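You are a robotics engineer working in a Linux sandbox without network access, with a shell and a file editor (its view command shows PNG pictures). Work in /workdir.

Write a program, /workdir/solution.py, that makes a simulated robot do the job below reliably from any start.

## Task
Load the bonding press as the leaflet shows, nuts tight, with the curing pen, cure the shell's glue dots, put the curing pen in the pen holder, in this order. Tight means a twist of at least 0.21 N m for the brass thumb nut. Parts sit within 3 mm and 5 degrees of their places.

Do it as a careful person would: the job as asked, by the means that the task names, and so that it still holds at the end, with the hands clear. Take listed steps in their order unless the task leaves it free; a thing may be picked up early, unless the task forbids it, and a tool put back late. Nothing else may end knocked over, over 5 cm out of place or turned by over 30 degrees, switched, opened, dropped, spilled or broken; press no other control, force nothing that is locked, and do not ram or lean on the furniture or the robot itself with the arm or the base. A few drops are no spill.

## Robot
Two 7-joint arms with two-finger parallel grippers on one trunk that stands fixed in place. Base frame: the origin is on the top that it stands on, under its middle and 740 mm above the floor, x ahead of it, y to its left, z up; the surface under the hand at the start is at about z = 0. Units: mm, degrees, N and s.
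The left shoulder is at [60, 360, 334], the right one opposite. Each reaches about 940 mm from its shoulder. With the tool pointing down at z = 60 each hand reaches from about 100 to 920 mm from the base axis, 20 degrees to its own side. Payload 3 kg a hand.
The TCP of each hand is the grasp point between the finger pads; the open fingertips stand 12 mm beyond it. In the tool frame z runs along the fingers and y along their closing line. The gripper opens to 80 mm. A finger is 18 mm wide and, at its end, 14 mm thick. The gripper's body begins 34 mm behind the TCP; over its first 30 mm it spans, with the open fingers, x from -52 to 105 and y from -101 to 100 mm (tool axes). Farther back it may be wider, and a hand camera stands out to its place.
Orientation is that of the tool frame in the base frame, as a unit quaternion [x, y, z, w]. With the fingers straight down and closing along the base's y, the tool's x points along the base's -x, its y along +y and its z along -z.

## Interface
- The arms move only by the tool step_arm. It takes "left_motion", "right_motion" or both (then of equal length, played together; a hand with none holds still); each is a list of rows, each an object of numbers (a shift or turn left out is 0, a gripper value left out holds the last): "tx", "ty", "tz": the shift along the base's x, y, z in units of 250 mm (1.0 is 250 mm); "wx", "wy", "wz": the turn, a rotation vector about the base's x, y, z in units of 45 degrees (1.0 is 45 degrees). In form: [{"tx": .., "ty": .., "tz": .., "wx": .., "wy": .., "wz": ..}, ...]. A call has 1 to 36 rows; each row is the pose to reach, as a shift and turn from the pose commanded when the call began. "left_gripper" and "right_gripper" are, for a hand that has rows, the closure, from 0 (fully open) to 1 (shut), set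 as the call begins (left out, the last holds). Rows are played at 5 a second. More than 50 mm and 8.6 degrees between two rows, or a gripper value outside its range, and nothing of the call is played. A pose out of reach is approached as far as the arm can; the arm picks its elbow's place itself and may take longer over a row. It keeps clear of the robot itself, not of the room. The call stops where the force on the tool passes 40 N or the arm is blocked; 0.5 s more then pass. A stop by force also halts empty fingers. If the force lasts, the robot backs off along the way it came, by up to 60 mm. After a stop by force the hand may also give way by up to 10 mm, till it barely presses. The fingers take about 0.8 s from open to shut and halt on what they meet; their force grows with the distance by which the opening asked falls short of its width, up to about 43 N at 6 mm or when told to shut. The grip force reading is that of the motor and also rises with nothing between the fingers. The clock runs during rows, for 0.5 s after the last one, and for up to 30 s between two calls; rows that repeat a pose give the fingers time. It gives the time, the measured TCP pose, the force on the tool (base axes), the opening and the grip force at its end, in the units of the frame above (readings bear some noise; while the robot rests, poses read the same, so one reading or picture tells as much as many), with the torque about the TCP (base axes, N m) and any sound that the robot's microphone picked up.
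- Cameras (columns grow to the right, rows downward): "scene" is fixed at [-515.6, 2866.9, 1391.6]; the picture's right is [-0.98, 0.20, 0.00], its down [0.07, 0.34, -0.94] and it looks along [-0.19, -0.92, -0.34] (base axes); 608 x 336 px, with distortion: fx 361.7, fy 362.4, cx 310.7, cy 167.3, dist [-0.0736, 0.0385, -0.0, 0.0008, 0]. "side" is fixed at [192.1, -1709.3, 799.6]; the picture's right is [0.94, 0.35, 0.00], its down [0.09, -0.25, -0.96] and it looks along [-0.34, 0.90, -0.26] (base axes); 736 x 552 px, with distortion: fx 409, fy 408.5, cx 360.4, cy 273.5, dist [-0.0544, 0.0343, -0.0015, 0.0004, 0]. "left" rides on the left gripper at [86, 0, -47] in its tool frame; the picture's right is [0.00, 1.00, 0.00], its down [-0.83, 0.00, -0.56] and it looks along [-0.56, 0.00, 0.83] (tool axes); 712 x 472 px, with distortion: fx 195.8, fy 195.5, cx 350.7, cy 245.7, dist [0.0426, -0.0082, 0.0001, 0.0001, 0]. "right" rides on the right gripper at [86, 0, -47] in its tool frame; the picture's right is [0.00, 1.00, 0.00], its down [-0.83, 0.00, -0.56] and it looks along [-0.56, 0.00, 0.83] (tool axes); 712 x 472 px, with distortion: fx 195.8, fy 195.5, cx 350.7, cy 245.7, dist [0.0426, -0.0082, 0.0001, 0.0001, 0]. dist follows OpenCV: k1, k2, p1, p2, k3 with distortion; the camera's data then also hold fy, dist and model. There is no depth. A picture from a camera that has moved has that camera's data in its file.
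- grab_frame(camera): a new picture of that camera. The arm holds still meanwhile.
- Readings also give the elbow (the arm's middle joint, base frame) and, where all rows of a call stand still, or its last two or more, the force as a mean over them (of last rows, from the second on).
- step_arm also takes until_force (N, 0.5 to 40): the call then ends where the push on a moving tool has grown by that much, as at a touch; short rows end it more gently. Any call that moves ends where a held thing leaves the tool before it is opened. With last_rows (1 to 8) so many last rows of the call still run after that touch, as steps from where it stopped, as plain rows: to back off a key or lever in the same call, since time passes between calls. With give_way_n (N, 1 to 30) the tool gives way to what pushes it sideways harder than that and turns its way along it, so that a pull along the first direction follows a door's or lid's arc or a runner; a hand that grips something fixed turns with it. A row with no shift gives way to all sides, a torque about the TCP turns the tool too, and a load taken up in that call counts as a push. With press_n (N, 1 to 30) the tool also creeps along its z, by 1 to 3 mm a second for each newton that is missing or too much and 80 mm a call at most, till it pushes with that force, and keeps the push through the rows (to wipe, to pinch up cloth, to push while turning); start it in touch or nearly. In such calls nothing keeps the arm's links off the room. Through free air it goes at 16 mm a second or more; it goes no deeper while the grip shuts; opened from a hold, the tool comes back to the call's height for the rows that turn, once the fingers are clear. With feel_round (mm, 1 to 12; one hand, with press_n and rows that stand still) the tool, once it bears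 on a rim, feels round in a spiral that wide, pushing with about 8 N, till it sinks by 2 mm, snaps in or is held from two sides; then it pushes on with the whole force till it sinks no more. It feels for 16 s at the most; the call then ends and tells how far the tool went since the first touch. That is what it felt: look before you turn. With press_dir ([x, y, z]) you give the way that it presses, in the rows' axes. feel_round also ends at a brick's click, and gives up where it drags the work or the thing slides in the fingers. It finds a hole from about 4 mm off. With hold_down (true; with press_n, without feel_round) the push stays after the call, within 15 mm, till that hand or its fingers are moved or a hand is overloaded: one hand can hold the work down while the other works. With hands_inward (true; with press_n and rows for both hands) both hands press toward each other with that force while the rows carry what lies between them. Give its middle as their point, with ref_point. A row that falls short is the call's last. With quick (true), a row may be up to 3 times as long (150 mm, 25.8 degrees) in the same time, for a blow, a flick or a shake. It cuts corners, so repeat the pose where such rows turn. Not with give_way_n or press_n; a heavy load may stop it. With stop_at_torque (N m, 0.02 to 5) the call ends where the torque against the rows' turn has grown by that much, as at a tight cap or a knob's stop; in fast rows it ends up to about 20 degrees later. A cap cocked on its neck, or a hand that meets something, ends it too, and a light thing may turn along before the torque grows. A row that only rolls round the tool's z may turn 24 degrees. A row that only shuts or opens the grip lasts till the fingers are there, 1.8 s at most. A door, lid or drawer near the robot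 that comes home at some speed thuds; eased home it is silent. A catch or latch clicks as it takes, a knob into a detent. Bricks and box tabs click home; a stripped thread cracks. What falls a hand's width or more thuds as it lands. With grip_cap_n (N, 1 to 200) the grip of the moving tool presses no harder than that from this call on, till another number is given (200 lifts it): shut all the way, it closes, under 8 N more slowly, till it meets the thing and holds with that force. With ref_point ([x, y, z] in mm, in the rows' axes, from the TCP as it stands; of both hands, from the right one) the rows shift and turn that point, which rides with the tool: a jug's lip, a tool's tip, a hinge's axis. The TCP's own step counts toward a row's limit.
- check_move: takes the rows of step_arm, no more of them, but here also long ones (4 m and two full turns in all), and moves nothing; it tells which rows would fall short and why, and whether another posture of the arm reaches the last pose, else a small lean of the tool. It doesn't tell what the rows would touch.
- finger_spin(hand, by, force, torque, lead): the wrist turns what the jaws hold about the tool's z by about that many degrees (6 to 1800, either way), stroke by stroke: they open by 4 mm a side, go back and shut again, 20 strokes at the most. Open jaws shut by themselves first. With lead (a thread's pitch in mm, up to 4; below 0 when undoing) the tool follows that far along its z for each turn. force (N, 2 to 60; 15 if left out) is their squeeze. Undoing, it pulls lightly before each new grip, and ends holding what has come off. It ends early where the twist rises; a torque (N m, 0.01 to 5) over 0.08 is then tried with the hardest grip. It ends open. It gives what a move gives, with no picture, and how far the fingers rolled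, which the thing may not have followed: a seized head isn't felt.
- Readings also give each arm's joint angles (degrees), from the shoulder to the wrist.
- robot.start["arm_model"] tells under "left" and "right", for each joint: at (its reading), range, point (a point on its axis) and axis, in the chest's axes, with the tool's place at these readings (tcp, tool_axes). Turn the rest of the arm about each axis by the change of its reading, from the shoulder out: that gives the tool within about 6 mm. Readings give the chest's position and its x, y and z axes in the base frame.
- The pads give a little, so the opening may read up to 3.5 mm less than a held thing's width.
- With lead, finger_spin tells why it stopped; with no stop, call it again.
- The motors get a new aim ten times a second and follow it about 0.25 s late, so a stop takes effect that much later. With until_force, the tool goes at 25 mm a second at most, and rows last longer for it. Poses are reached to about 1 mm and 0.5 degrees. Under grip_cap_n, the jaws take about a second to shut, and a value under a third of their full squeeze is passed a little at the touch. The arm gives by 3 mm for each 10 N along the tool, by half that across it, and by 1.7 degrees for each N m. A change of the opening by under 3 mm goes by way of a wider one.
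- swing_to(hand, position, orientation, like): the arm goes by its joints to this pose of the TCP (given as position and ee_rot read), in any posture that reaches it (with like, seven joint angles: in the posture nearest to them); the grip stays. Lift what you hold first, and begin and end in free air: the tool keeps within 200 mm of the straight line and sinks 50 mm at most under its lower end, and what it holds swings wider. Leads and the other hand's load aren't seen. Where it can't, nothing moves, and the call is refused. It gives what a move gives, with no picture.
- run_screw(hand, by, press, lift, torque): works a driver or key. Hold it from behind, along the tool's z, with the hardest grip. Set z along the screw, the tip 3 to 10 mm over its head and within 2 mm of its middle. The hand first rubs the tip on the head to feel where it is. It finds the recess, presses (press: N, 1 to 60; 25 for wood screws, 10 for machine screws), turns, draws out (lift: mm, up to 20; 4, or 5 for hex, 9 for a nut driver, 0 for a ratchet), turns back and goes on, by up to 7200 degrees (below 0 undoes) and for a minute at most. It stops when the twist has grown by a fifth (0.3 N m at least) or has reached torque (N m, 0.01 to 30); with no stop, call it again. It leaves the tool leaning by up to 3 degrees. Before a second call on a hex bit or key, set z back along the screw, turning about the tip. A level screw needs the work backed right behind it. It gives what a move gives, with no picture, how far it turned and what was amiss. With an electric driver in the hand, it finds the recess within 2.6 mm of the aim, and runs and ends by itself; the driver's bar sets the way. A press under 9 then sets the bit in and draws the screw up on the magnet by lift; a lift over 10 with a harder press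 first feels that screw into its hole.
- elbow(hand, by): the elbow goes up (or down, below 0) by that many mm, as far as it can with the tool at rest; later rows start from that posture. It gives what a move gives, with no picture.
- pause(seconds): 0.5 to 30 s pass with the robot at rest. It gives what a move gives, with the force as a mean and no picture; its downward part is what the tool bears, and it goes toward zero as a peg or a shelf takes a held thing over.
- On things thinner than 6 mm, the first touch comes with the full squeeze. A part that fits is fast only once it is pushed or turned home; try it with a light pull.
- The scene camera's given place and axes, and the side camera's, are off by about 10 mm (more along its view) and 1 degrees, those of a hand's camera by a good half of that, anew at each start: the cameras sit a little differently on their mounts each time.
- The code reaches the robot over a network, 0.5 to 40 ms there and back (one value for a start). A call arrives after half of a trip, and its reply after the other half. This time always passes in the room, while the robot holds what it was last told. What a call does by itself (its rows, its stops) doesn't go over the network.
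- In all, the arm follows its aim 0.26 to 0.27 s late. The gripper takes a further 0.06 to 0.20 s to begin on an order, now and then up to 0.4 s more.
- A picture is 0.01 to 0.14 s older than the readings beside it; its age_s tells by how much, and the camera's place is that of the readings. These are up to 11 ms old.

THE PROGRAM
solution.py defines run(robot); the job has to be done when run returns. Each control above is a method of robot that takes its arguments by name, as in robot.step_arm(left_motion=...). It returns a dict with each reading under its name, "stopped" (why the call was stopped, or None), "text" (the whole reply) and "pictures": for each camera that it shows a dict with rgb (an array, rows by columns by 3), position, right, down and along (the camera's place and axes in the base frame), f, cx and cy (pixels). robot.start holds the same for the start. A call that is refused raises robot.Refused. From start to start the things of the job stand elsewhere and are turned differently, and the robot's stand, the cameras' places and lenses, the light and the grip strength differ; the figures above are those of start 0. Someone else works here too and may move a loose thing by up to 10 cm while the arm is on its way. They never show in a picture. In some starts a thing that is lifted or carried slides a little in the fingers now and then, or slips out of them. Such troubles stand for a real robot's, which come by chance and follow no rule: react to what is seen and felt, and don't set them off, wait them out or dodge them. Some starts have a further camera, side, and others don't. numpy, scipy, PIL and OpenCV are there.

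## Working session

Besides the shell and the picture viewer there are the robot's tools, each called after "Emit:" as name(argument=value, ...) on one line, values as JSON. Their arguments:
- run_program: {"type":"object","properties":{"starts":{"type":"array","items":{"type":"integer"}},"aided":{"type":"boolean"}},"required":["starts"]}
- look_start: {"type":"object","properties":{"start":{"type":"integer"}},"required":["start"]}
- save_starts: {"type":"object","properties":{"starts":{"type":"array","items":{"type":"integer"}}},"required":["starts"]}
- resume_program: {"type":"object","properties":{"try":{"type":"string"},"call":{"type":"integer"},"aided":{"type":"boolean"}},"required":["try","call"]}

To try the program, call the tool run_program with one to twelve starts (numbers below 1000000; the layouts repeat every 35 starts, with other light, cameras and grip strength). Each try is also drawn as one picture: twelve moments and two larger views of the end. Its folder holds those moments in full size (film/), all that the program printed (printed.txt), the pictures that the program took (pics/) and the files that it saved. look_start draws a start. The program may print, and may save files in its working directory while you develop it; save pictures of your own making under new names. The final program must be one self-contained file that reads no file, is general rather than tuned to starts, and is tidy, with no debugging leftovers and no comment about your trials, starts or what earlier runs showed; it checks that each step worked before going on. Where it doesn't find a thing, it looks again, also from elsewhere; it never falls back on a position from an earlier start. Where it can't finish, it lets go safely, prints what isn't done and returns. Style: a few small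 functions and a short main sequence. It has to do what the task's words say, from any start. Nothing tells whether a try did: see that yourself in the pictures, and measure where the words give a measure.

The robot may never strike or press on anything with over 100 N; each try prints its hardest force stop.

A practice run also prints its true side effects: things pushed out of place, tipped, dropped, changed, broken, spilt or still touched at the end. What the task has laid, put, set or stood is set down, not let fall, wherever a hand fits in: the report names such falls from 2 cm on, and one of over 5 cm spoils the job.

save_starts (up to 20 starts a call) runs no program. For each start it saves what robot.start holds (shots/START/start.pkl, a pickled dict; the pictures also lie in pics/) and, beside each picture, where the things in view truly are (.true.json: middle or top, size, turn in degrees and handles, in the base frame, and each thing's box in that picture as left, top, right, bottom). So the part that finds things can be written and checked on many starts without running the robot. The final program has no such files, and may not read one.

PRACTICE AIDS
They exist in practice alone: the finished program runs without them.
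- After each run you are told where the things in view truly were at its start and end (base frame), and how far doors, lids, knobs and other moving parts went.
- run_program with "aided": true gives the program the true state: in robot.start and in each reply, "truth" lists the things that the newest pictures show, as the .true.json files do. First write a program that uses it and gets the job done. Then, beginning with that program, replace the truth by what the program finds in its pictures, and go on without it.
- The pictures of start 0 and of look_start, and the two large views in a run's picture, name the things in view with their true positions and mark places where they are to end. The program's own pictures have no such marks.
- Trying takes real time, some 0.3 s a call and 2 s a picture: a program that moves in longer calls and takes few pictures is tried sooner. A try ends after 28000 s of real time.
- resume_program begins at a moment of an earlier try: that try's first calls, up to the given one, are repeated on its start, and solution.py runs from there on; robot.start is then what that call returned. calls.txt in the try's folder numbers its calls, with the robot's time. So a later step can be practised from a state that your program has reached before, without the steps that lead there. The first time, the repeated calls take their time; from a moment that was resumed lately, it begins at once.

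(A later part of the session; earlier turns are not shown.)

```bash
cd /workdir && cat src/p3*.py
```

```text
# ---------------------------------------------------------------- the things on the bench

@dataclass(eq=False)
class Kind:
    """A sort of thing, in its own frame: origin under its middle, x along its length."""
    name: str
    marks: list  # the edges by which it is found
    edges: list  # the edges by which it is measured
    solids: list  # (x, y, length, width, height) blocks; width 0 makes a cylinder
    period: float = 180  # the turn after which it looks the same; 0 where it is round
    sure: float = .3  # the least contrast of the real thing
    entry: float = 5  # how far above its seat it is still free
    drop: float = 30  # from how far above its seat it is lowered
    play: float = 2  # stopping higher than this, it has not gone in
    then: 'Kind' = None  # what a fallen thing becomes when it is rolled over, its +x end upward
    roll: float = 90  # how far it is rolled; it settles the rest of the quarter turn by itself
    favour: float = 0  # added to its contrast where it is weighed against other ways that the thing may lie

    @property
    def moves(self):
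        return SLIDE if self.period else SHIFT

    @property
    def upright(self):
        return self.then.upright if self.then else self

    @property
    def is_ready(self):
        """Whether one grip can take it to its seat."""
        return not self.then or self.then is self.upright and self.roll == 90


@dataclass(eq=False)
class Thing:
    kind: Kind
    p: np.ndarray
    rot: Rot
    score: float = 0.
    mark: float = 0.
    placed: bool = False
    checked: bool = False

    @property
    def yaw(self):
        return bearing(self.rot.apply([1, 0, 0]))

    @property
    def tilt(self):
        return np.degrees(np.arccos(np.clip(self.rot.apply(UP)[2], -1, 1)))

    def point(self, local):
        return self.p + self.rot.apply(local)

    def within(self, frame):
        return Thing(self.kind, frame.rot.inv().apply(self.p - frame.p), frame.rot.inv() * self.rot)

    def out_of(self, frame):
        return Thing(self.kind, frame.p + frame.rot.apply(self.p), frame.rot * self.rot)

    def taken_as(self, kind):
        """A fallen thing described from the foot that it has once it is rolled over into another kind."""
        if kind is self.kind:
            return self
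        rot, points = self.rot * Rot.from_euler('y', self.kind.roll, degrees=True), self.point(block_corners(*self.kind.solids[0]))
        middle, up = points.mean(0), rot.apply(UP)
        return Thing(kind, middle - up * max((middle - points) @ up), rot)


def block_corners(x, y, length, width, height):
    outline = corners(length / 2, width / 2) if width else [length / 2 * heading(a)[:2] for a in range(0, 360, 30)]
    return np.array([(x + u, y + v, z) for u, v in outline for z in (0, height)])


def slanted(edge, x, up):
    """An edge printed on a sheet that leans back by 27 degrees."""
    lean = Rot.from_euler('x', 63, degrees=True)
    return edge._replace(points=lean.apply(edge.points + [x, up, 0]), normals=lean.apply(edge.normals))


def wedge(width, height):
    return [(0, 40 + z / 2, width, 90, z + 12) for z in np.arange(0, height, 12)]


DOTS = corners(45, 19)
PLATE_TOP = 17.7
SHELL_FLOOR, SHELL_RIM, GLASS_TOP = DECK + 3, DECK + 13, DECK + 17
RIM_CLEAR = SHELL_RIM + 13  # the lowest TCP height at which the fingertips clear the shell
STUD_START = 106.  # the foot of a nut that rests on a stud's tip
NUT_SEAT = GLASS_TOP + PLATE_TOP
PITCH = 1.25
TWIST = .3  # N m
LEAST_TWIST = .235  # N m; will do where the fingers slip before the full twist
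SPIN_GRIP = 25  # N
MARK = .22

PIN = Kind('locating pin', [], [circles(MIDDLE, r, 30, 'shine') for r in (4.4, 5.1)], [(0, 0, 14, 0, 31)], 0, .25, 15, 40, 4)
SHELL = Kind('shell', [circles(DOTS, 4.5, 12, 'amber')], [circles(DOTS, 4.5, 13, 'amber')], [(0, 0, 104, 58, 13)], 180, .47, 24, 45, 4)
DISPLAY = Kind('display', [rectangle(56, 20, 12, 'green')], [rectangle(56, 20, 9, 'green'), rectangle(56, 20, 9, 'light')],
               [(0, 0, 64, 26, 9)], 180, .3, 15, 35, 9)
GLASS = Kind('glass', [rectangle(104, 58, 12, 'teal')], [rectangle(104, 58, 4, 'teal', FAR), rectangle(104, 58, 0, 'teal', NEAR)],
             [(0, 0, 104, 58, 4)], 180, .25, 11, 35)
PLATE = Kind('pressure plate', [circles(DOTS, 10, 18, 'brass'), rectangle(188, 60, 12, 'dark')],
             [circles(DOTS, 9.5, PLATE_TOP, 'brass'), circles(DOTS, 7, PLATE_TOP, 'brass', sign=-1)],
             [(0, 0, 188, 60, 18), (0, 0, 32, 0, 45)], 180, .22, 33, 50)
NUT = Kind('thumb nut', [circles(MIDDLE, 14, 12, 'brass')],
           [circles(MIDDLE, 14, 14, 'brass', FAR), circles(MIDDLE, 4.2, 14, 'brass', NEAR, -1)], [(0, 0, 28, 0, 14)], 0, .4, 8, 35, 3)
PEN = Kind('curing pen', [circles(MIDDLE, 10, 110, 'purple')],
           [circles(MIDDLE, 8.5, 119.5, 'purple', FAR)] + [circles(MIDDLE, 9, z, 'purple', SIDE) for z in (60, 70, 105, 115)],
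           [(0, 0, 18, 0, 122)], 0, .3, 55, 70, 5)
LYING_PIN = Kind('fallen pin', flanks([(-6, 5.5), (13, 5.5)], 7, 'shine'),
                 flanks([(-15.5, 0), (-15.5, 3.6), (-5.5, 3.6), (-5.5, 6.3), (9, 6.3), (15.3, 4.3), (15.3, 0)], 7, 'shine')
                 + [band(-5.5, 7, 'shine', signed=False)], [(0, 0, 31, 14, 14)], 360, .33, then=PIN, favour=.12)
LYING_PEN = Kind('fallen pen', [rectangle(92, 18, 9, 'purple', middle=(15, 0)), rectangle(6, 18, 15, 'light', middle=(-29, 0))],
                 flanks([(-31, 0), (-31, 9), (57, 9), (61, 5), (61, 0)], 9, 'purple') + [band(-27.5, 9, 'light')],
                 [(0, 0, 122, 18, 18)], 360, .4, then=PEN)
UPTURNED_PIN = Kind('upturned pin', [], [circles(MIDDLE, 2.6, 31, 'shine'), circles(MIDDLE, 7, 21, 'shine')],
                    PIN.solids, 0, .25, then=LYING_PIN, roll=70, favour=.12)
NUT_ON_RIM = Kind('nut on its rim', [rectangle(13, 28, 14, 'brass')],
                  flanks([(-7, 0), (-7, 8), (-2.5, 8), (-2.5, 14), (7.5, 14), (7.5, 0)], 14, 'brass'),
                  [(0, 0, 14, 28, 28)], 360, .3, then=NUT, roll=70)
UPTURNED_NUT = Kind('upturned nut', NUT.marks, [circles(MIDDLE, 14, 9, 'brass', FAR), NUT.edges[1]],
                    NUT.solids, 0, .4, then=NUT_ON_RIM, roll=78, favour=-.05)
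DISPLAY_ON_END = Kind('display on its end', [], [], [(0, 0, 9, 26, 64)], 360, then=DISPLAY, roll=82)
UPTURNED_DISPLAY = Kind('upturned display', [rectangle(64, 26, 9, 'pine')], [rectangle(64, 26, 8, 'pine')],
                        DISPLAY.solids, 180, .3, then=DISPLAY_ON_END)
SHELL_ON_END = Kind('shell on its end', [], [], [(0, 0, 13, 58, 104)], 360, then=SHELL, roll=85)
UPTURNED_SHELL = Kind('upturned shell', [rectangle(104, 58, 12, 'slate')], [rectangle(104, 58, 12, 'slate')],
                      SHELL.solids, 180, .3, then=SHELL_ON_END)
FALLEN = {PIN: [LYING_PIN, UPTURNED_PIN], PEN: [LYING_PEN], NUT: [NUT_ON_RIM, UPTURNED_NUT],
          DISPLAY: [UPTURNED_DISPLAY], SHELL: [UPTURNED_SHELL]}
# The edges that show best in the fingers and on the press, where they are not the usual ones.
IN_HAND = {PIN: [circles(MIDDLE, 4.8, 30.6, 'shine', sign=0)], PEN: [circles(MIDDLE, 7, 122, 'dark', FAR)]}
IN_PLACE = {PIN: [circles(MIDDLE, 4.7, 30.2, 'shine', NEAR)]}
LEAFLET = Kind('leaflet', [rectangle(116, 40, 40, 'dark', middle=(100, 22)), rectangle(80, 40, 44, 'dark', middle=(-100, 24))],
               [line([(205, 0), (-205, 0)], 0, 'light', spacing=7), slanted(rectangle(114, 64, 0, 'dark'), 101, 46)],
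               wedge(440, 265), 360, .25)
CARD = Kind('card', [rectangle(140, 12, 0, 'dark')], [rectangle(140, 12, 3, 'dark')], wedge(210, 125), 360)
PRESS = Kind('press', [], [], [(0, 0, 200, 120, 8), (0, 0, 188, 106, DECK), (56, 0, 9, 22, 85), (-56, 0, 9, 22, 85)]
             + [(x, y, 10, 0, 111) for x, y in STUDS] + [(x, y, 13, 0, DECK + 2) for x, y in HOLES])
HOLDER = Kind('pen holder', [], [], [(0, 0, 80, 80, 10), (0, 0, 38, 0, 55)])
ARM_BASE = Kind('arm base', [], [], [(0, 0, 140, 0, 430), (0, 0, 168, 0, 2), (-60, 0, 186, 196, 25), (-70, 0, 170, 140, 140)])
TRUNK = Kind('trunk', [], [], [(0, 0, 104, 0, 330), (0, 0, 124, 0, 2), (-96, 0, 110, 0, 900)])
WALL = Kind('wall', [], [], [(470, 0, 100, 1900, 45), (560, 0, 140, 1900, 900)])  # from the press
SEATS = {PIN: [(*hole, DECK - 10) for hole in HOLES], SHELL: [(0, 0, DECK)], DISPLAY: [(0, 0, SHELL_FLOOR)],
         GLASS: [(0, 0, SHELL_RIM)], PLATE: [(0, 0, GLASS_TOP)], NUT: [(*stud, STUD_START) for stud in STUDS]}


def measure(kind, p, yaw, views):
    """Fits a thing that stands level; the glass may also lie on its rest, at any slope."""
    views = sorted((view for view in views if view.sees(p + UP * kind.edges[0].points[0, 2])), key=lambda view: view.remoteness(p))[:4]
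    if kind is GLASS:
        p, rot, _ = best_fit(kind.edges, [p + UP * z for z in (0, 7, 14)], [turn(yaw)], views, SLIDE)
        return Thing(kind, *fit(kind.edges, p, rot, views, FREE))
    if kind in (LYING_PIN, NUT_ON_RIM):
        places = [p + shift * heading(yaw) for shift in (-5, 0, 5)]
        return Thing(kind, *best_fit(kind.edges, places, [turn(yaw), turn(yaw + 180)], views, SLIDE, 1.))
    return Thing(kind, *fit(kind.edges, p, turn(yaw), views, kind.moves, 1 if kind is UPTURNED_PIN else max(2, kind.solids[0][2] / 70)))


def merit(thing):
    return thing.score + thing.kind.favour


def distinct(things, apart):
    """The things without those that lie on an earlier one."""
    return [thing for k, thing in enumerate(things) if all(gap(thing.p, other.p) > apart for other in things[:k])]


def measure_at(seat, views):
    """Fits a part at its place or close to it; the display may have come to rest aslant."""
    kind, edges = seat.kind, IN_PLACE.get(seat.kind, seat.kind.edges)
    p, rot, score = fit(edges, seat.p, seat.rot, views, kind.moves, 1. if len(views) < 2 else 3.)
    return Thing(kind, *fit(edges, p, rot, views, FREE, .5)) if kind is DISPLAY else Thing(kind, p, rot, score)


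def sits_in(thing, seat):
    return (thing.score > (.6 if thing.kind is PIN else thing.kind.sure / 2) and np.linalg.norm(thing.p - seat.p) < 2.5
            and np.degrees((thing.rot * seat.rot.inv()).magnitude()) < 4)


def is_nearly_in(thing, seat):
    """Whether a push may bring a thing home."""
    return thing.kind not in (NUT, PEN) and thing.score > (.7 if thing.kind is PIN else .8 * thing.kind.sure) and gap(thing.p, seat.p) < 30


def hole_is_empty(pin, views):
    p, _, score = fit(RING, at_height(pin.p, 0), pin.rot, views, SHIFT, 1.)
    return score > .3 and gap(p, pin.p) < 1.5


class Bench:
    """Where everything is, and how much room that leaves."""

    def __init__(self, press, hands):
        self.press, self.pen_home = press, None
        self.fixed = [press, Thing(TRUNK, np.zeros(3), turn(0)), Thing(WALL, press.p, turn(0))]
        self.fixed += [Thing(ARM_BASE, at_height(hand.base, 0), turn(0)) for hand in hands]
        self.things = []
        self.grid = Chart(press.p + [70, 0, 0], (560, 1000), 2)
        self.top = Chart(press.p + [46, 0, 0], (372, 670), 2)
        self.low = np.zeros((len(self.grid.x), len(self.grid.y)), np.float32)

    def placed(self, kind):
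        return [thing for thing in self.things if thing.kind is kind and thing.placed]

    def loose(self, kind):
        return [thing for thing in self.things if thing.kind.upright is kind and (kind is PEN or not thing.placed)]

    def seats(self, kind):
        """The empty places that are meant for a kind."""
        seats = [self.pen_home] if kind is PEN else [Thing(kind, self.press.point(p), self.press.rot) for p in SEATS[kind]]
        return [replace(seat, placed=True) for seat in seats if all(gap(seat.p, thing.p) > 10 for thing in self.placed(kind))]

    def lacks(self, kind):
        return sum(not thing.placed for thing in self.loose(kind)) < len(self.seats(kind))

    def levels(self):
        """Charts of the surfaces on the press that something may have fallen on."""
        return [Chart(at_height(self.press.p, z), (110, 110), 2) for z in (DECK, SHELL_RIM, GLASS_TOP, NUT_SEAT)]

    def cells(self, points):
        return tuple(((points[..., k] - axis[0]) / self.grid.cell + .5).clip(0, len(axis) - 1).astype(int)
                     for k, axis in enumerate((self.grid.x, self.grid.y)))

    def on_top(self, p):
        return self.top.x[0] + 60 < p[0] < self.top.x[-1] - 60 and self.top.y[0] + 60 < p[1] < self.top.y[-1] - 60

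    def fill(self, heights, points, z):
        cv2.fillConvexPoly(heights, cv2.convexHull(np.int32(np.stack(self.cells(points)[::-1], -1))), float(z))

    def heights(self, without=()):
        """The height of what stands on each cell of the grid."""
        blocks = [thing.point(block_corners(*solid)) for thing in self.fixed + self.things if thing not in without
                  for solid in thing.kind.solids]
        heights = np.zeros_like(self.low)
        for block in sorted(blocks, key=lambda block: block[:, 2].max()):
            self.fill(heights, block, block[:, 2].max())
        return np.maximum(heights, self.low)

    def unknown_part(self, view, heights, level):
        """The view without what is known to stand above a level."""
        height, width = view.open.shape
        rays = view.rays(np.stack(np.meshgrid(np.arange(1.5, width, 4), np.arange(1.5, height, 4)), -1))
        rays /= -np.minimum(rays[..., 2:], -.05)
        levels = [*np.arange(level + 1.5, 130, 6), *np.arange(130, view.eye[2] - 30, 25)]
        known = np.any([heights[self.cells(view.eye + rays * (view.eye[2] - z))] > z for z in levels], 0)
        return view.without(cv2.dilate(cv2.resize(np.uint8(known), (width, height)), np.ones((5, 5))) > 0)

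    def search(self, kind, views, chart, count=1, share=1., yaws=None):
        """The things of a kind that show on a chart, outside what is known, with that share of the real thing's contrast."""
        heights = self.heights()
        floor = heights[self.cells(chart.points(0))] - chart.level
        free = (floor > -1) & (floor < (17 if kind is GLASS else 1))
        if chart.level:
            free = cv2.erode(np.uint8(free), np.ones((7, 7))) > 0
        if not free.any() or not views:
            return []
        if kind.upright is PIN:  # they have no colour, so that parts of other things could pass for them
            views = [self.unknown_part(view, heights, chart.level) for view in views]
        if not kind.marks:  # a standing pin has a bright top and a dark foot
            foot = cv2.dilate(chart.spots(views, 0., -1, 15), np.ones((3, 3)))
            scores = np.sqrt(chart.spots(views, 31., 1, 7.5).clip(0, 1) * foot.clip(0, .8))
            yaws = 0 * scores
        else:
            scores, yaws = chart.match(views, kind.marks, np.arange(0, kind.period or 1, 6) if yaws is None else yaws)
        peaks = chart.peaks(np.where(free, scores, -9), yaws, count + 2)
        things = [replace(measure(kind, p, yaw, views), mark=score) for score, p, yaw in peaks if score > MARK]
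        things = distinct(sorted(things, key=lambda thing: -thing.mark * max(thing.score, 0)), 13)
        return [thing for thing in things if thing.score > share * kind.sure][:count]

    def spot(self, kind, views, charts, share):
        """What looks like a thing of a kind, upright or fallen, the likeliest first."""
        found = [thing for shape, chart in product([kind, *FALLEN.get(kind, [])], charts) for thing in self.search(shape, views, chart, 2, share)]
        return distinct(sorted(found, key=merit, reverse=True), 20)

    def note_racks(self, views, chart):
        """Marks the blue rack and the glass's rest as obstacles."""
        points = chart.points(0)
        blue = (chart.draw(views, 6., 'blue') > .4) & (points[..., 0] < self.top.x[-1] - 30)
        blue = cv2.morphologyEx(np.uint8(blue), cv2.MORPH_CLOSE, np.ones((11, 11)))
        count, labels = cv2.connectedComponents(cv2.dilate(blue, np.ones((3, 3))))
        for label in range(1, count):
            self.fill(self.low, points[labels == label], 14)

    def take_stock(self, views):
        """Finds the furniture first, so that what is printed on it isn't taken for a part. Tells whether all is there."""
        back = Chart(self.press.p + [290, 0, 0], (130, 670), 2)
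        for kind in LEAFLET, CARD:
            self.fixed += self.search(kind, views, back, yaws=np.arange(-117, -62, 3))
        for pen in self.search(PEN, views, self.top):
            self.pen_home = measure(PEN, pen.p + 6 * UP, 0, views)
            self.things.append(replace(self.pen_home, placed=True))
            self.fixed.append(Thing(HOLDER, at_height(self.pen_home.p, 0), turn(0)))
        self.note_racks(views, self.top)
        for kind in PLATE, SHELL, DISPLAY, NUT, GLASS, PIN:
            self.things += self.search(kind, views, self.top, len(SEATS[kind]))
        return not any(map(self.lacks, SEATS)) and {LEAFLET, CARD, HOLDER} <= {thing.kind for thing in self.fixed}
```

```bash
cd /workdir && cat src/p4*.py
```

```text
# ---------------------------------------------------------------- finding room for the hand

def block_points(low, high, spacing=6.):
    """Points all over the surface of a block."""
    points = np.array(list(product(*(np.linspace(a, b, int((b - a) / spacing) + 2) for a, b in zip(low, high)))))
    return points[(np.isclose(points, low) | np.isclose(points, high)).any(1)]


@lru_cache
def hand_points(opening):
    """The hand's surface in the tool frame, and how much of a margin each point keeps from what is below it."""
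    half = opening / 2
    fingers = [((-9.5, half, -8), (9.5, half + 13.5, 12)), ((-13, half + 6, -24), (13, half + 20, -8)),
               ((-13, half + 12, -35), (13, half + 27, -24))]
    blocks = [block_points(*block, 4.) * [1, side, 1] for block in fingers for side in (1, -1)]
    blocks += [block_points(*block) for block in (((-22, -101, -60), (22, 101, -35)), ((-31, -102, -115), (31, 102, -60)),
                                                  ((-53, -19, -90), (-28, 19, -44)), ((70, -19, -80), (110, 19, -36)),
                                                  ((30, -8, -95), (70, 8, -60)))]
    points = np.concatenate(blocks + [block_points((-50, -50, -300), (50, 92, -110), 14.)])
    return points, np.clip(-points[:, 2] / 35, 0, 1)


@lru_cache
def thing_points(kind):
    return np.concatenate([block_points((x - length / 2, y - (width or length) / 2, 0), (x + length / 2, y + (width or length) / 2, height))
                           for x, y, length, width, height in kind.solids])


class Room:
    """Tells by how many mm a hand, and what it carries, clears everything; -1 where it doesn't."""
    MARGINS = 0, 2, 4, 8, 12

    def __init__(self, bench, without=()):
        self.cells, heights = bench.cells, bench.heights(without)
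        self.maps = [cv2.dilate(heights, cv2.getStructuringElement(cv2.MORPH_ELLIPSE, (m + 1, m + 1))) for m in self.MARGINS]

    def __call__(self, pose, opening, held=None):
        points, weights = hand_points(round(opening))
        if held:
            load = held.point(thing_points(held.kind))
            points, weights = np.concatenate([points, load]), np.concatenate([weights, np.ones(len(load))])
        points = pose.p + points @ pose.rot.as_matrix().T
        cells, z = self.cells(points), points[:, 2]
        for margin, heights in zip(self.MARGINS[::-1], self.maps[::-1]):
            close = z - weights * margin <= heights[cells]
            if not close.any():
                return margin
            cells, z, weights = (cells[0][close], cells[1][close]), z[close], weights[close]
        return -1

    def along(self, start, end, opening, held=None):
        count = int(gap(start.p, end.p) / 12) + 2
        least = self.MARGINS[-1]
        for p in np.linspace(start.p, end.p, count):
            if (least := min(least, self(end._replace(p=p), opening, held))) < 0:
                break
        return least

    def shows(self, p, pose):
        """Whether nothing stands between a place and the hand's camera."""
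        points = np.linspace(p, pose.p + pose.rot.apply(CAMERA), 60)
        points = points[np.linalg.norm((points - p)[:, :2], axis=1) > 22]
        return all(points[:, 2] > self.maps[0][self.cells(points)])


def hop(hand, start, end, room, opening, held, lowest):
    """The lowest clear way from one pose to another: up, round the arm's base, and down."""
    def lifted(pose, z):
        azimuth, radius, _, roll, lean = hand.polar(pose)
        while radius < 400 and (radius < 200 + z / 5 or hand.slack(hand.unpolar(azimuth, radius, z, roll, lean)) < 0 < hand.slack(pose)):
            radius += 10
        return hand.unpolar(azimuth, radius, z, roll, lean) if z > pose.p[2] else pose

    for z in np.arange(max(min(start.p[2], end.p[2]), lowest), 460, 15):
        first, last = lifted(start, z), lifted(end, z)
        path = [first] + hand.arc(first, last)
        if (all(room(pose.shifted(-8 * UP), opening, held) >= 8 for pose in path)
                and all(gap(a.p, b.p) < 1 or room.along(a, b, opening, held) >= 0 for a, b in ((start, first), (last, end)))):
            return path + [end]
    return None


def route(hand, start, end, room, opening, held=None, lowest=100):
    """A clear way from one pose to another. A long way to or from the other arm's base passes a point in front, to stay low there."""
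    rest = room, opening, held, lowest
    near, far = sorted((start, end), key=hand.elbow_room)
    if hand.elbow_room(near) < 0 < hand.side * hand.polar(far)[0] + 20:
        via = hand.unpolar(-35 * hand.side, 370, 200, *hand.polar(near)[3:])
        if all(legs := [hop(hand, start, via, *rest), hop(hand, via, end, *rest)]):
            return legs[0] + legs[1]
    return hop(hand, start, end, *rest)


# ---------------------------------------------------------------- choosing a grip

class Hold(namedtuple('Hold', 'height width wide narrow turns leans ahead', defaults=[0])):
    """A way to hold a thing: the TCP's height over its foot, the width between the pads, the openings to come and
    to leave with, the hand's turns against it (None for any), the leans by merit, and how far ahead the TCP is."""

    def skew(self, thing, yaw):
        """By how much the jaws turn a thing into line with them."""
        return wrap(yaw - thing.yaw, 90) if self.turns else 0

    def pose(self, thing, yaw, lean):
        return Pose(thing.point([0, 0, self.height]) + self.ahead * heading(yaw - self.skew(thing, yaw)), wrap(yaw), lean)

    def load(self, thing, pose):
        """The gripped thing in the tool frame, with its x axis as near to the hand's yaw as its symmetry allows."""
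        skew = self.skew(thing, pose.yaw)
        yaw = pose.yaw - wrap(pose.yaw - thing.yaw - skew, thing.kind.period or 1e-9)
        held = Thing(thing.kind, pose.p + turn(skew).apply(thing.p - pose.p), turn(yaw)).within(pose)
        return replace(held, p=held.p * [1, 0, 1])


ANY_LEAN = 10, 0, 20, -10, 30, -20, 40, 50, 55
HOLDS = {
    PIN: [Hold(24, 14, 30, 24, None, ANY_LEAN), Hold(24, 14, 21, 21, None, ANY_LEAN), Hold(24, 14, 21, 21, None, ANY_LEAN, 6)],
    SHELL: [Hold(16, 58, 76, 65, (0, 180), (10, 0, 20, 30, -10)), Hold(16, 58, 66, 65, (0, 180), (10, 0, 20, 30, 40, -10))],
    DISPLAY: [Hold(16, 26, 44, 34, (0, 180), (0,)), Hold(16, 26, 33, 34, (0, 180), (0,))],
    GLASS: [Hold(12.8, 58, 76, 65, (0, 180), (0,)), Hold(12.8, 58, 66, 65, (0, 180), (0,))],
    PLATE: [Hold(38, 32, 52, 44, None, (0, 10, 20, 30))],
    NUT: [Hold(16, 28, 46, 38, None, (0,)), Hold(16, 28, 36, 38, None, (0,))],
    PEN: [Hold(111, 18, 40, 30, None, (0, 10, 20, 30, 40))],
    LYING_PIN: [Hold(16.2, 14, 30, 24, (0,), (45, 40, 50, 35), 10), Hold(15.5, 14, 30, 24, (180,), (-20, -15, -10), -10)],
    LYING_PEN: [Hold(16.5, 18, 36, 30, (0,), (45, 40, 35, 30), 45), Hold(15.5, 18, 36, 30, (180,), (-20, -15, -10), -45)],
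    UPTURNED_PIN: [Hold(20, 14, 30, 24, None, (50, 45), 7)],
    UPTURNED_NUT: [Hold(16.2, 28, 42, 38, None, (52, 50), 5)],
    NUT_ON_RIM: [Hold(19, 28, 42, 38, (0,), (50, 45, 55), 8)],
    UPTURNED_DISPLAY: [Hold(16.2, 26, 42, 36, (0, 180), (50, 46), 23)],
    DISPLAY_ON_END: [Hold(54, 26, 42, 34, (0,), (60, 56, 65), 10)],
    UPTURNED_SHELL: [Hold(16.2, 58, 76, 68, (0, 180), (45, 40, 50, 35), 38)],
    SHELL_ON_END: [Hold(90, 58, 76, 66, (0,), (62, 58, 70), 9.5)],
}
# Ways that only do for setting a thing down in a better place.
SPARE_HOLDS = {
    PIN: [Hold(29, 14, 21, 21, None, (*range(-30, 66, 10), 65), ahead) for ahead in (0, 6, -5)],
    SHELL: [Hold(16, 58, 66, 65, (0, 180), (-20, 50, *ANY_LEAN[:7]), ahead) for ahead in (0, 25, -25)],
    DISPLAY: [Hold(16, 26, 36, 34, (0, 180), ANY_LEAN[:8], ahead) for ahead in (0, 22, -22)]
    + [Hold(16, 64, 76, 74, (90, -90), ANY_LEAN[:8])]
    + [Hold(16, 26, 56, 34, (20, -20, 38, -38, 160, -160, 142, -142), ANY_LEAN[:8], ahead) for ahead in (0, 18, -18)],
    PLATE: [Hold(38, 32, 44, 44, None, (40, 50, 60, -10))],
    NUT: [Hold(16, 28, 38, 38, None, (10, 20, 30, 40, 45, -10, -20))],
    LYING_PIN: [Hold(13.5, 14, 24, 22, (0, 180), (0,)), Hold(16.2, 14, 22, 22, (0, 180), (10, 20, 30, 40, 50, -10, -20)),
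                Hold(13.5, 31, 42, 40, (90, -90), (0,)), Hold(16.2, 31, 42, 40, (90, -90), (15, 30, 45, -15))],
    LYING_PEN: [Hold(16.2, 18, 30, 28, (0, 180), (0, 10, 20, 30, 40, -10, -20), ahead) for ahead in (0, 35, -35)],
    NUT_ON_RIM: [Hold(21, 28, 40, 38, (0, 180), ANY_LEAN, ahead) for ahead in (0, 6)],
    DISPLAY_ON_END: [Hold(58, 26, 42, 36, (0, 180), ANY_LEAN)],
    SHELL_ON_END: [Hold(98, 58, 76, 68, (0, 180), ANY_LEAN)],
}
SPARE_HOLDS |= {kind: HOLDS[kind.upright] + SPARE_HOLDS[kind.upright]
                for kind in (UPTURNED_PIN, UPTURNED_NUT, UPTURNED_DISPLAY, UPTURNED_SHELL)}
Grip = namedtuple('Grip', 'hand hold thing take put goal')


def by_price(options):
    return sorted(options, key=lambda option: option[0])


def strain(hand, pose, room):
    """A price for working close to things, near the ends of the arm's range, or with the upper arm upright, where it jerks."""
    wrist = hand.wrist(pose)
    upright = abs(np.hypot(np.hypot(*wrist[:2]) - 82.5, wrist[2] - 316) - 393)
    return ({0: 60, 2: 25, 4: 8, 8: 2}.get(room, 0) + abs(hand.polar(pose)[3]) / 25 + max(0, 25 - hand.slack(pose)) / 2.5
            + max(0, 30 - upright) / 3 + max(0, -hand.elbow_room(pose)) / 2)


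def has_reach(hand, pose):
    return min(hand.slack(pose.shifted(UP * rise)) for rise in (0, 40, 80)) > 0


def takes(hands, thing, holds, room):
    """The ways to take hold of a thing, each with its price."""
    for hand, (rank, hold) in product(hands, enumerate(holds)):
        for (order, lean), swing in product(enumerate(hold.leans), hold.turns or range(0, 360, 10)):
            pose = hold.pose(thing, thing.yaw + swing, lean)
            if has_reach(hand, pose) and (margin := room(pose, hold.wide)) >= 0:
                yield strain(hand, pose, margin) + 4 * order + 6 * rank + 5 * hand.parked, hand, hold, pose


def pose_for(held, goal, yaw):
    """The hand's pose, at about that yaw, in which a held thing stands as the goal."""
    held = held.taken_as(goal.kind)
    up = held.rot.apply(UP)
    pose = Pose(goal.p, yaw, np.degrees(np.arctan2(up[0], -up[2])))
    if goal.kind.period:
        pose = pose._replace(yaw=yaw + wrap(goal.yaw - held.out_of(pose).yaw, goal.kind.period))
    return pose.shifted(-pose.rot.apply(held.p))


def puts(hand, held, goal, opening, room):
    """The ways to set a held thing down as the goal, each with its price."""
    for yaw in np.arange(0, 360, goal.kind.period or 30):
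        pose = pose_for(held, goal, yaw)
        if has_reach(hand, pose) and (margin := room(pose.shifted(goal.kind.play * UP), opening)) >= 0:
            yield strain(hand, pose, margin), pose


def grips(hands, thing, goals, holds, room):
    """The ways to take a thing and set it down as one of the goals, each with its price, the best first."""
    known, options = {}, []
    for (price, hand, hold, take), (number, goal) in product(takes(hands, thing, holds, room), enumerate(goals)):
        key = hand, hold, goal, take.lean, thing.kind.period and round(take.yaw - hold.skew(thing, take.yaw))
        if key not in known:
            known[key] = list(puts(hand, hold.load(thing, take), goal, hold.narrow, room))
        options += [(price + more + 8 * number / len(goals), Grip(hand, hold, thing, take, put, goal)) for more, put in known[key]]
    return by_price(options)


def all_holds(kind):
    return HOLDS.get(kind, []) + SPARE_HOLDS.get(kind, [])


def slides(bench, hands, thing):
    """The straight ways on which a thing can be slid to where it can be gripped, each with some of those grips, the best first."""
    room, outline, options = Room(bench, [thing]), thing.point(thing_points(thing.kind)), []
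    holds, downhill = HOLDS[thing.kind][:1] + SPARE_HOLDS.get(thing.kind, []), at_height(thing.rot.apply(UP), 0)
    level = thing.p[2] if thing.p[2] > DECK / 2 else 0
    above = np.maximum(room.maps[1] - level, 0)
    for way in map(heading, range(0, 360, 15)):
        start = least = above[bench.cells(outline)].sum()
        for length in range(10, 280, 10):
            touching, p = above[bench.cells(outline + length * way)].sum(), thing.p + length * way
            if touching > least + start / 10 or not bench.on_top(p) or room.maps[0][bench.cells(p + 15 * way)] < level - 1:
                break
            least = min(least, touching)
            moved = Thing(thing.kind, at_height(p, level), turn(thing.yaw))
            if length % 30 == 0 and touching == 0 and (ways := by_price(takes(hands, moved, holds, room))):
                options.append((length + 5 * ways[0][0] - 250 * way @ downhill, (length + 10) * way, ways[:6]))
                if ways[0][0] < 12:
                    break
    return [option[1:] for option in by_price(options)]


def touches(hands, thing, shift, room):
    """The poses in which the fingertips can bear on a thing all the way, as (hand, opening, pose), the best first."""
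    top = thing.kind.solids[0][4]
    local = thing.rot.inv().apply(shift / np.linalg.norm(shift))
    spots = {PLATE: [(x, 0) for x in (35, -35, 75, -75)], SHELL: [(x, 0) for x in (0, 45, -45)],
             DISPLAY: [(x, 0) for x in (0, 24, -24)], GLASS: [(local[0] * 15, local[1] * 10)]}.get(thing.kind, MIDDLE)
    fingers = [(30, 0)] if thing.kind is GLASS else [(0, 0), (40, 27), (40, -27), (80, 47), (80, -47)]  # both fingertips bear, or only one
    options = []
    for (opening, aside), (rank, spot), lean, swing in product(fingers, enumerate(spots), (0, 10, -10, 20, -20, 30, 45, 55),
                                                               (90, -90) if thing.kind is GLASS else np.arange(0, 360, 7.5)):
        pose = Pose(thing.point([*spot, 3 if thing.kind is SHELL and not rank and not aside else top]), thing.yaw + swing, lean)
        pose = pose.shifted(pose.rot.apply([9 * np.sign(lean), aside, -12]))
        if (margin := room(pose.shifted(2 * UP), opening)) >= 0:
            options += [(strain(hand, pose, margin) + abs(lean) / 3 + 3 * bool(rank) + abs(aside) / 2 + 5 * hand.parked, hand, opening, pose)
                        for hand in hands if has_reach(hand, pose) and has_reach(hand, pose.shifted(shift))]
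    return ((hand, opening, pose) for _, hand, opening, pose in by_price(options)
            if room.along(pose.shifted(2 * UP), pose.shifted(2 * UP + shift), opening) >= 0)


def in_the_way(bench, hands, thing):
    """The loose things round a thing, first those that keep the hands from it."""
    def count(*without):
        return len(list(takes(hands, thing, all_holds(thing.kind), Room(bench, [thing, *without]))))

    others = [other for other in bench.things if other is not thing and not other.placed and gap(other.p, thing.p) < 220]
    others = [other for other in others if gap(other.p, thing.p) < 150 or count(other) > count()]
    return sorted(others, key=lambda other: (-count(other), gap(other.p, thing.p)))


def turned_about(kind, p):
    return [Thing(kind, p, turn(yaw)) for yaw in np.arange(0, kind.period or 1, 30)]


def free_spots(bench, thing, kind):
    """Clear places on the bench where a thing can be set down as a kind."""
    clear = cv2.distanceTransform(np.uint8(bench.heights([thing]) == 0), cv2.DIST_L2, 3) * bench.grid.cell
    chart = Chart((400, bench.press.p[1], 0), (140, 540), 10)
    points = chart.points(0)
    need = max(kind.solids[0][2], thing.kind.solids[0][2]) / 2 + 10
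    clear = clear[bench.cells(points)]
    scores = np.where(clear > min(need, 60), np.minimum(clear, need + 55) - abs(points[..., 1]) / 15, -99)
    spots = [spot for score, p, _ in chart.peaks(scores + 90, scores, 16, 70) if score > 0 for spot in turned_about(kind, p)]
    blocked = Room(bench, [thing]).maps[3] > 0
    return [spot for spot in spots if not blocked[bench.cells(spot.point(thing_points(kind)))].any()]
```

```bash
cd /workdir && cat src/p5*.py
```

```text
# ---------------------------------------------------------------- handling things

# How a hand stands to look at a place, by merit: its lean, and the slope at which the camera looks ahead.
STANCES = (25, -.2), (45, -.2), (10, .25), (0, .6), (0, 1.)
ASLANT = (0, .6), (0, 1.), (10, .25)
STRAIGHT_DOWN = (10, 0), (25, 0), (45, 0), (0, 0)


def lies_flat(thing):
    return thing.tilt < 4


class Worker:
    """Both hands, and what they know of the bench."""

    def __init__(self, robot):
        self.robot = robot
        self.hands = [Hand(robot, 'left'), Hand(robot, 'right')]
        self.bench = None
        self.failed = []  # the poses at which the fingers did not get hold of a thing
        self.awkward = []  # things as they lay where no hand could take them on from
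        self.bumps = 0  # how often a hand has met something on its way
        self.amber = dict.fromkeys(DOTS)  # the glue dots that are still to be cured, each with the first view of it

    # Getting about

    def allows(self, hand, poses):
        """Asks the robot whether the arm can follow the poses without meeting itself."""
        self.clear_way(hand)
        poses = poses if len(poses) <= 36 else [poses[int(k)] for k in np.linspace(0, len(poses) - 1, 36)]
        try:
            return 'every row is in reach' in self.robot.check_move(**{hand.name + '_motion': hand.rows(poses)})['text']
        except self.robot.Refused:
            return False

    def clear_way(self, hand):
        for other in self.hands:
            if other is not hand and not other.parked:
                self.park(other)

    def park(self, hand):
        rest = hand.unpolar(60 * hand.side, 560, 380, 45 * hand.side, 0)
        hand.follow(self.way(hand, rest) or [hand.pose.at_height(380)])
        if hand.p[2] > HIGH:
            hand.swing_to(rest, AT_REST)
        if hand.error(rest) > 15:
            raise Trouble(f'the {hand.name} hand could not get out of the way')
        hand.parked = True

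    def way(self, hand, pose, opening=None):
        if self.bench is None:
            return hand.arc(hand.pose, pose)
        return route(hand, hand.pose, pose, Room(self.bench), max(opening or 0, hand.width), hand.held,
                     HIGH if self.bumps else 100)

    def fly(self, hand, pose, opening=None):
        self.clear_way(hand)
        path = self.way(hand, pose, opening)
        hand.parked = False
        if path and not hand.follow(path, rest=1, opening=opening):
            if hand.held:
                self.check_width(hand)
            self.bumps += 1
            if self.bumps > 4:
                raise GiveUp('something keeps being in the way')
        if hand.error(pose) > 15:
            raise Trouble(f'the {hand.name} hand could not get to {pose.p.round()}')

    # Looking

    def look_from(self, hand, pose):
        with suppress(Trouble):  # a picture from short of that pose does as well
            self.fly(hand, pose, 80)
        return hand.look()

    def view_of(self, hand, p, height, swing=0, stances=STANCES):
        """A picture of a place from that far above it, the hand swung round by about so much; None if out of reach."""
        room = Room(self.bench)
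        for (lean, slope), extra in product(stances, (0, 25, -25, 55, -55)):
            pose = Pose(p, bearing(p - hand.base) + swing + extra, lean)
            pose = pose.shifted(height * (UP - slope * heading(pose.yaw)) - pose.rot.apply(CAMERA))
            if hand.slack(pose) > 0 and room(pose, 80) >= 8 and room.shows(p, pose):
                path = route(hand, hand.pose, pose, room, 80)
                if path and self.allows(hand, path):
                    return self.look_from(hand, pose)
        return None

    def views_of(self, p, height, swings, stances=STANCES):
        """Pictures of a place from several sides, by the hand that is at work if it can."""
        views = []
        for hand in sorted(self.hands, key=lambda hand: gap(p, hand.base) + 300 * hand.parked):
            views += [view for swing in swings[len(views):] if (view := self.view_of(hand, p, height, swing, stances))]
        return views

    def survey(self, stations):
        """Pictures of the whole bench from above."""
        views = []
        for hand in self.hands:
            for azimuth, radius, lean in stations:
                views.append(self.look_from(hand, hand.unpolar(azimuth * hand.side, radius, HIGH, 45 * hand.side, lean)))
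            if hand.white is None:
                hand.white = bench_colour([view for view in views if view.hand is hand])
        return views

    def get_bearings(self):
        """Finds the press, calibrates both cameras on it, and finds everything else."""
        for hand in self.hands:
            hand.follow([hand.pose.at_height(max(hand.p[2], HIGH))])
        views = self.survey(STATIONS)
        p, yaw = find_press(views)
        self.bench = Bench(Thing(PRESS, p, turn(yaw)), self.hands)
        self.bench.low += 130  # nothing else is known yet, so keep above the height of the pen
        close = []
        for hand in self.hands[::-1]:
            close += [view for height, swing, first in ((300, 0, 0), (230, -70, 2), (160, 0, 2), (230, 70, 2))
                      if (view := self.view_of(hand, p + UP * DECK, height, swing, STANCES[first:] + STANCES[:first]))]
        p, yaw = calibrate(close + over(views, p), p, yaw)
        self.bench = Bench(Thing(PRESS, p, turn(yaw)), self.hands)
        if not self.bench.take_stock(views):
            views += self.survey(OTHER_STATIONS)
            self.bench = Bench(self.bench.press, self.hands)
            self.bench.take_stock(views)
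        if not self.bench.pen_home:
            raise Trouble('the curing pen is not in sight')

    def find(self, kind, views, charts):
        """Looks closely at what may be a thing of a kind. Where it is one, notes how it lies."""
        for guess in self.bench.spot(kind, views, charts, .6)[:3]:
            p = min((at_height(guess.p, chart.level) for chart in charts), key=lambda p: abs(p[2] - guess.p[2]))
            self.bench.things.append(guess)
            close = self.views_of(p, 150, (40, -40)) + self.views_of(p, 110, (40, -40), ASLANT)
            self.bench.things.remove(guess)
            reach = 30 + .6 * guess.kind.solids[0][2]
            things = self.bench.spot(kind, close or views, [Chart(p, (reach, reach), 2)], .9)
            again = measure(guess.kind, p, guess.yaw, close or views)
            if guess.score > 1.4 * guess.kind.sure and again.score > .6 * guess.kind.sure:
                things.append(again)
            if things:
                self.bench.things.append(replace(max(things, key=merit), checked=True))
                return

    def check_seats(self, kind):
        """Looks whether a thing has come to sit in a place that was empty. One that is a little off is pushed home."""
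        for _ in range(4):
            seats = self.bench.seats(kind)
            views = self.views_of(np.mean([seat.p for seat in seats], 0), 200 if kind is PEN else 170, (0, 60, -60))
            thing, seat = max(((measure_at(seat, views), seat) for seat in seats), key=lambda pair: pair[0].score)
            if sits_in(thing, seat):
                self.bench.things.append(seat)
                return
            shift = at_height(seat.p - thing.p, 0) + heading(bearing(seat.p - thing.p))
            if not (is_nearly_in(thing, seat) and self.slide(replace(thing, placed=True), shift)):
                return

    def check_pins(self):
        """Forgets the pins that are no longer in their holes."""
        views = self.views_of(self.bench.press.point([0, 0, DECK]), 190, (0,), STRAIGHT_DOWN)
        for pin in self.bench.placed(PIN):
            if hole_is_empty(pin, views):
                self.find_again(pin)

    def find_near(self, kind, p, reach=170):
        """Looks for a thing round where it was: in its place, on the bench and on the press."""
        if any(gap(p, seat.p) < 60 for seat in self.bench.seats(kind)):
            self.check_seats(kind)
        if self.bench.lacks(kind):
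            views, chart = self.views_of(at_height(p, 0), 270, (0, 60, -60)), Chart(at_height(p, 0), (reach, reach), 2)
            if kind is GLASS and views:
                self.bench.note_racks(views, chart)
            self.find(kind, views, [chart] + self.bench.levels())

    def find_again(self, thing, shift=0):
        self.bench.things.remove(thing)
        self.find_near(thing.kind.upright, thing.p + shift)

    def loose(self, kind):
        """The things of a kind that lie about; looks over the whole bench again if none is known."""
        for stations in OTHER_STATIONS, STATIONS:
            if not self.bench.loose(kind):
                self.find(kind, self.survey(stations), [self.bench.top] + self.bench.levels())
        if not self.bench.loose(kind):
            raise GiveUp(f'no {kind.name} is to be found')
        return self.bench.loose(kind)

    def recheck(self, thing, view):
        """Measures a thing afresh. If it is gone from its place, looks for it and reports the trouble."""
        kind = thing.kind
        p, rot, score = fit(kind.edges, thing.p, thing.rot, [view], kind.moves, 1.)
        if score > kind.sure and gap(p, thing.p) < 3.5:
            thing.p, thing.rot = p, rot
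        elif not (thing.checked and score > kind.sure / 3):
            self.find_again(thing)
            raise Trouble(f'the {kind.name} is not where it was')
        thing.checked = False

    # Taking and setting down

    def hover(self, room, pose, opening):
        """A pose short of a grip, from which the camera sees the thing."""
        near = pose.shifted(30 * UP)
        back = near.shifted(-70 * pose.rot.apply(UP))
        return back if room.along(back, near, opening) >= min(4, room(pose, opening)) else near.shifted(70 * UP)

    def way_in(self, hand, pose, opening, room, onward=()):
        """The way down to a pose if the robot says that it can go there, and on from there; else None."""
        there = route(hand, hand.pose, self.hover(room, pose, opening), room, opening)
        there = there and there + [pose.shifted(30 * UP), pose]
        return there if there and self.allows(hand, there + list(onward)) else None

    def has_failed(self, pose):
        return sum(gap(pose.p, other.p) < 4 and abs(wrap(pose.yaw - other.yaw, 180)) < 25 for other in self.failed) > 1

    def choose(self, thing, goals, holds):
        """The best grip that the robot says it can make, or None."""
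        room, refusals = Room(self.bench, [thing]), Counter()
        for _, grip in grips(self.hands, thing, goals, holds, room):
            hand, hold, _, take, put, goal = grip
            taking, putting = (hand, round(take.yaw), take.lean), (hand, round(put.yaw), round(put.lean), goal)
            if refusals[taking] or refusals[putting] > 1 or refusals[hand] > 60 or self.has_failed(take):
                continue
            if not (there := self.way_in(hand, take, hold.wide, room)):
                refusals.update([taking, hand])
                continue
            lifted, over = take.shifted(thing.kind.drop * UP), put.shifted(goal.kind.drop * UP)
            onward = route(hand, lifted, over, room, hold.width, hold.load(thing, take))
            if onward and self.allows(hand, there + [lifted] + onward + [put]):
                return grip
            refusals.update([putting, hand])
        return None

    def aim(self, hand, goal):
        """The best pose in which the hand can bring what it holds to the goal, or None."""
        for end, planned in (hand.grip.goal, hand.grip.put), (hand.grip.thing, hand.grip.take):
            if goal.kind is end.kind and np.linalg.norm(goal.p - end.p) < 3:
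                return pose_for(hand.held, goal, planned.yaw)
        options = puts(hand, hand.held, goal, hand.grip.hold.narrow, Room(self.bench))
        for _, pose in sorted(options, key=lambda option: option[0] + abs(wrap(option[1].yaw - hand.pose.yaw)) / 10):
            path = self.way(hand, pose.shifted(goal.kind.drop * UP))
            if path and self.allows(hand, path + [pose]):
                return pose
        return None

    def bring_over(self, hand, goal):
        if not (pose := self.aim(hand, goal)):
            raise Trouble(f'the {hand.name} hand cannot bring the {goal.kind.name} there')
        self.fly(hand, pose.shifted(goal.kind.drop * UP))

    def close_on(self, hand, pose, hold):
        """Lowers the open fingers round a thing and shuts them; False, with the hand clear again, if they miss it."""
        hand.follow([pose.shifted(30 * UP), pose.shifted(22 * UP)], speed=25)
        hand.settle(pose.shifted(22 * UP))
        if hand.follow([pose.shifted(1.5 * UP)], speed=5, until_force=6) and hand.settle(pose):
            hand.set_opening(0)
            if -3.5 < hand.width - hold.width < 1.5:
                return True
        self.let_go(hand, hold.wide)
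        self.failed.append(pose)
        return False

    def take(self, grip):
        """Looks once more, grips the thing and lifts it."""
        hand, hold, thing, planned = grip[:4]
        self.fly(hand, self.hover(Room(self.bench, [thing]), planned, hold.wide), hold.wide)
        yaw = thing.yaw
        if thing.kind.edges:
            self.recheck(thing, hand.look())
        pose = hold.pose(thing, planned.yaw + wrap(thing.yaw - yaw, 180) * bool(hold.turns), planned.lean)
        if not self.close_on(hand, pose, hold):
            self.find_again(thing)
            raise Trouble(f'the fingers did not get hold of the {thing.kind.name}')
        hand.held, hand.grip = hold.load(thing, hand.pose), grip
        self.bench.things.remove(thing)
        hand.follow([pose.shifted(thing.kind.drop * UP)], speed=8)
        self.check_width(hand)

    def let_go(self, hand, opening):
        if not hand.set_opening(opening):
            raise Trouble(f'the fingers of the {hand.name} hand did not open')
        hand.held = None
        hand.follow([hand.pose.shifted(12 * UP)], speed=6)
        hand.follow([hand.pose.shifted(45 * UP)], speed=25)

    def has_lost(self, hand):
        return hand.width < hand.grip.hold.width - 4.5 or 'left the' in (hand.stopped or '')

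    def check_width(self, hand):
        if self.has_lost(hand):
            raise Trouble(f'the {hand.held.kind.name} slipped out of the fingers')

    def check_hold(self, hand):
        """Measures how far a held thing has slid down in the fingers."""
        self.check_width(hand)
        load, kind = hand.held.out_of(hand), hand.held.kind
        if not kind.then:
            places = [load.p - slip * UP for slip in (0, 4, 8)]
            p, _, score = best_fit(IN_HAND.get(kind, kind.edges), places, [load.rot], [hand.look()], RISE, 1.)
            if score > kind.sure / 2 and abs(p[2] - load.p[2]) > 1.3:
                hand.held = replace(load, p=p).within(hand)

    def is_down(self, hand, goal):
        def low_enough():
            return hand.held.out_of(hand).taken_as(goal.kind).p[2] < goal.p[2] + goal.kind.play

        self.check_width(hand)
        if not low_enough():
            self.check_hold(hand)
        return low_enough()

    def lower(self, hand, goal):
        """Lowers a held thing till it bears; where it lands on a rim, feels for the way in."""
        self.check_hold(hand)
        pose = pose_for(hand.held, goal, hand.pose.yaw)
        start = pose.shifted((goal.kind.entry if goal.placed else 8) * UP)
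        hand.follow([start], speed=12)
        hand.settle(start, .35)
        end = pose.at_height(max(pose.p[2] - 6, RIM_CLEAR if goal.kind is DISPLAY and goal.placed else 0))
        hand.follow([end], speed=2.5, until_force=4)
        if self.is_down(hand, goal):
            return True
        if goal.placed:
            hand.step([{}] * 5, press_n=10, feel_round=4, press_dir=[0, 0, -1])
        return self.is_down(hand, goal)

    def carry(self, hand, goal):
        """Takes a held thing to its goal and lowers it there."""
        self.bring_over(hand, goal)
        height = hand.p[2]
        for _ in range(3):
            if self.lower(hand, goal):
                return
            hand.follow([hand.pose.at_height(height)], speed=10)
        raise Trouble(f'the {goal.kind.name} would not go into its place')

    def set_down(self, hand, goal):
        self.carry(hand, goal)
        self.let_go(hand, hand.grip.hold.narrow)
        self.bench.things.append(goal)

    def put_back(self, hand):
        """Sets a held thing down where it came from; the pen goes into its holder."""
        self.set_down(hand, self.bench.seats(PEN)[0] if hand.held.kind is PEN else hand.grip.thing)

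    def slide(self, thing, shift):
        """Bears on a thing with the fingertips and slides it; False where no hand can."""
        room = Room(self.bench, [thing])
        for hand, opening, pose in islice(touches(self.hands, thing, shift, room), 30):
            if self.way_in(hand, pose, opening, room, [pose.shifted(shift / 2), pose.shifted(shift)]):
                self.fly(hand, self.hover(room, pose, opening), opening)
                if not thing.placed:
                    self.recheck(thing, hand.look())
                hand.follow([pose.shifted(30 * UP), pose.shifted(22 * UP)], speed=25)
                hand.settle(pose.shifted(22 * UP), 1.)
                hand.follow([pose.shifted(-12 * UP)], speed=3, until_force=2)
                steps = int(np.linalg.norm(shift) / 4) + 1
                for count in np.diff([*range(0, steps, 33), steps]):
                    path = [hand.pose.shifted(shift * max(k, 0) / steps) for k in range(-2, count + 1)]
                    hand.step(hand.rows(path), press_n=11, press_dir=[0, 0, -1])
                hand.follow([hand.pose.shifted(40 * UP)], speed=12)
                return True
        return False

    def stopovers(self, thing, kind, holds):
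        """Places where a thing can be set down as a kind and easily be taken on from, the best first."""
        room, prices = Room(self.bench, [thing]), {}
        spots = [spot for spot in free_spots(self.bench, thing, kind)
                 if not any(other.kind is kind and gap(other.p, spot.p) < 30 for other in self.awkward)]
        for spot in dict.fromkeys(grip.goal for _, grip in grips(self.hands, thing, spots, holds, room)):
            goals = self.bench.seats(kind.upright) if kind.is_ready else turned_about(kind.then, spot.p)
            prices |= {spot: price for price, _ in grips(self.hands, spot, goals, HOLDS[kind], room)[:1]}
            if len(prices) > 11:
                break
        return sorted(prices, key=prices.get)

    def move_aside(self, thing, kind, holds):
        """Sets a thing down on a stopover, as its own kind or rolled over into the next; False where no hand can."""
        if not (grip := lies_flat(thing) and self.choose(thing, self.stopovers(thing, kind, holds), holds)):
            return False
        self.take(grip)
        self.set_down(grip.hand, grip.goal)
        if kind is not thing.kind and kind.edges:
            self.find_again(grip.goal)
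        return True

    def bring_out(self, thing):
        """Rolls a fallen thing over, or moves a thing to where it is more easily taken; False where no hand can."""
        kind = thing.kind
        if not kind.is_ready and self.move_aside(thing, kind.then, HOLDS[kind]):
            return True
        self.awkward.append(thing)
        if self.move_aside(thing, kind, all_holds(kind)):
            return True
        if kind.solids[0][4] < 20:  # nothing that would topple
            room = Room(self.bench, [thing])
            for shift, ways in slides(self.bench, self.hands, thing)[:40]:
                if any(self.way_in(hand, pose, hold.wide, room) for _, hand, hold, pose in ways) and self.slide(thing, shift):
                    self.find_again(thing, shift * .7)
                    return True
        return False

    def pick_for(self, goals):
        """Takes up a thing of the goals' kind, in a grip that will do for one of them."""
        kind = goals[0].kind
        for _ in range(8):
            for thing in sorted(self.loose(kind), key=lambda thing: (thing.kind is kind, gap(thing.p, self.bench.press.p))):
                if grip := thing.kind.is_ready and lies_flat(thing) and self.choose(thing, goals, HOLDS[thing.kind]):
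                    self.take(grip)
                    return grip
                if self.bring_out(thing):
                    break
            else:
                if not any(map(self.bring_out, in_the_way(self.bench, self.hands, thing))):
                    self.find_again(thing)
        raise GiveUp(f'no hand can get at the {kind.name}')

    def recover(self):
        """Puts back what a hand still holds, or looks for what it has lost."""
        for hand in self.hands:
            if hand.held and self.has_lost(hand):
                kind, p, hand.held = hand.held.kind.upright, hand.p, None
                hand.follow([hand.pose.shifted(40 * UP)], speed=15)
                known = len(self.bench.things)
                self.find_near(kind, p)
                for thing in self.bench.things[known:]:  # what has fallen into its place is taken up and set down properly
                    thing.placed = thing.placed and not self.choose(thing, [thing], HOLDS[kind])
            elif hand.held:
                self.put_back(hand)
                self.find_again(self.bench.things[-1])

    def finish(self):
        """Lets go of anything that is still held, and takes the hands out of the way."""
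        for hand in self.hands:
            with suppress(Trouble, GiveUp):
                if hand.held and not self.has_lost(hand):
                    self.put_back(hand)
            with suppress(Trouble):
                if hand.held:
                    hand.follow([hand.pose.at_height(0)], speed=5, until_force=3)
                    self.let_go(hand, hand.grip.hold.narrow)
                if not hand.parked:
                    self.park(hand)
```

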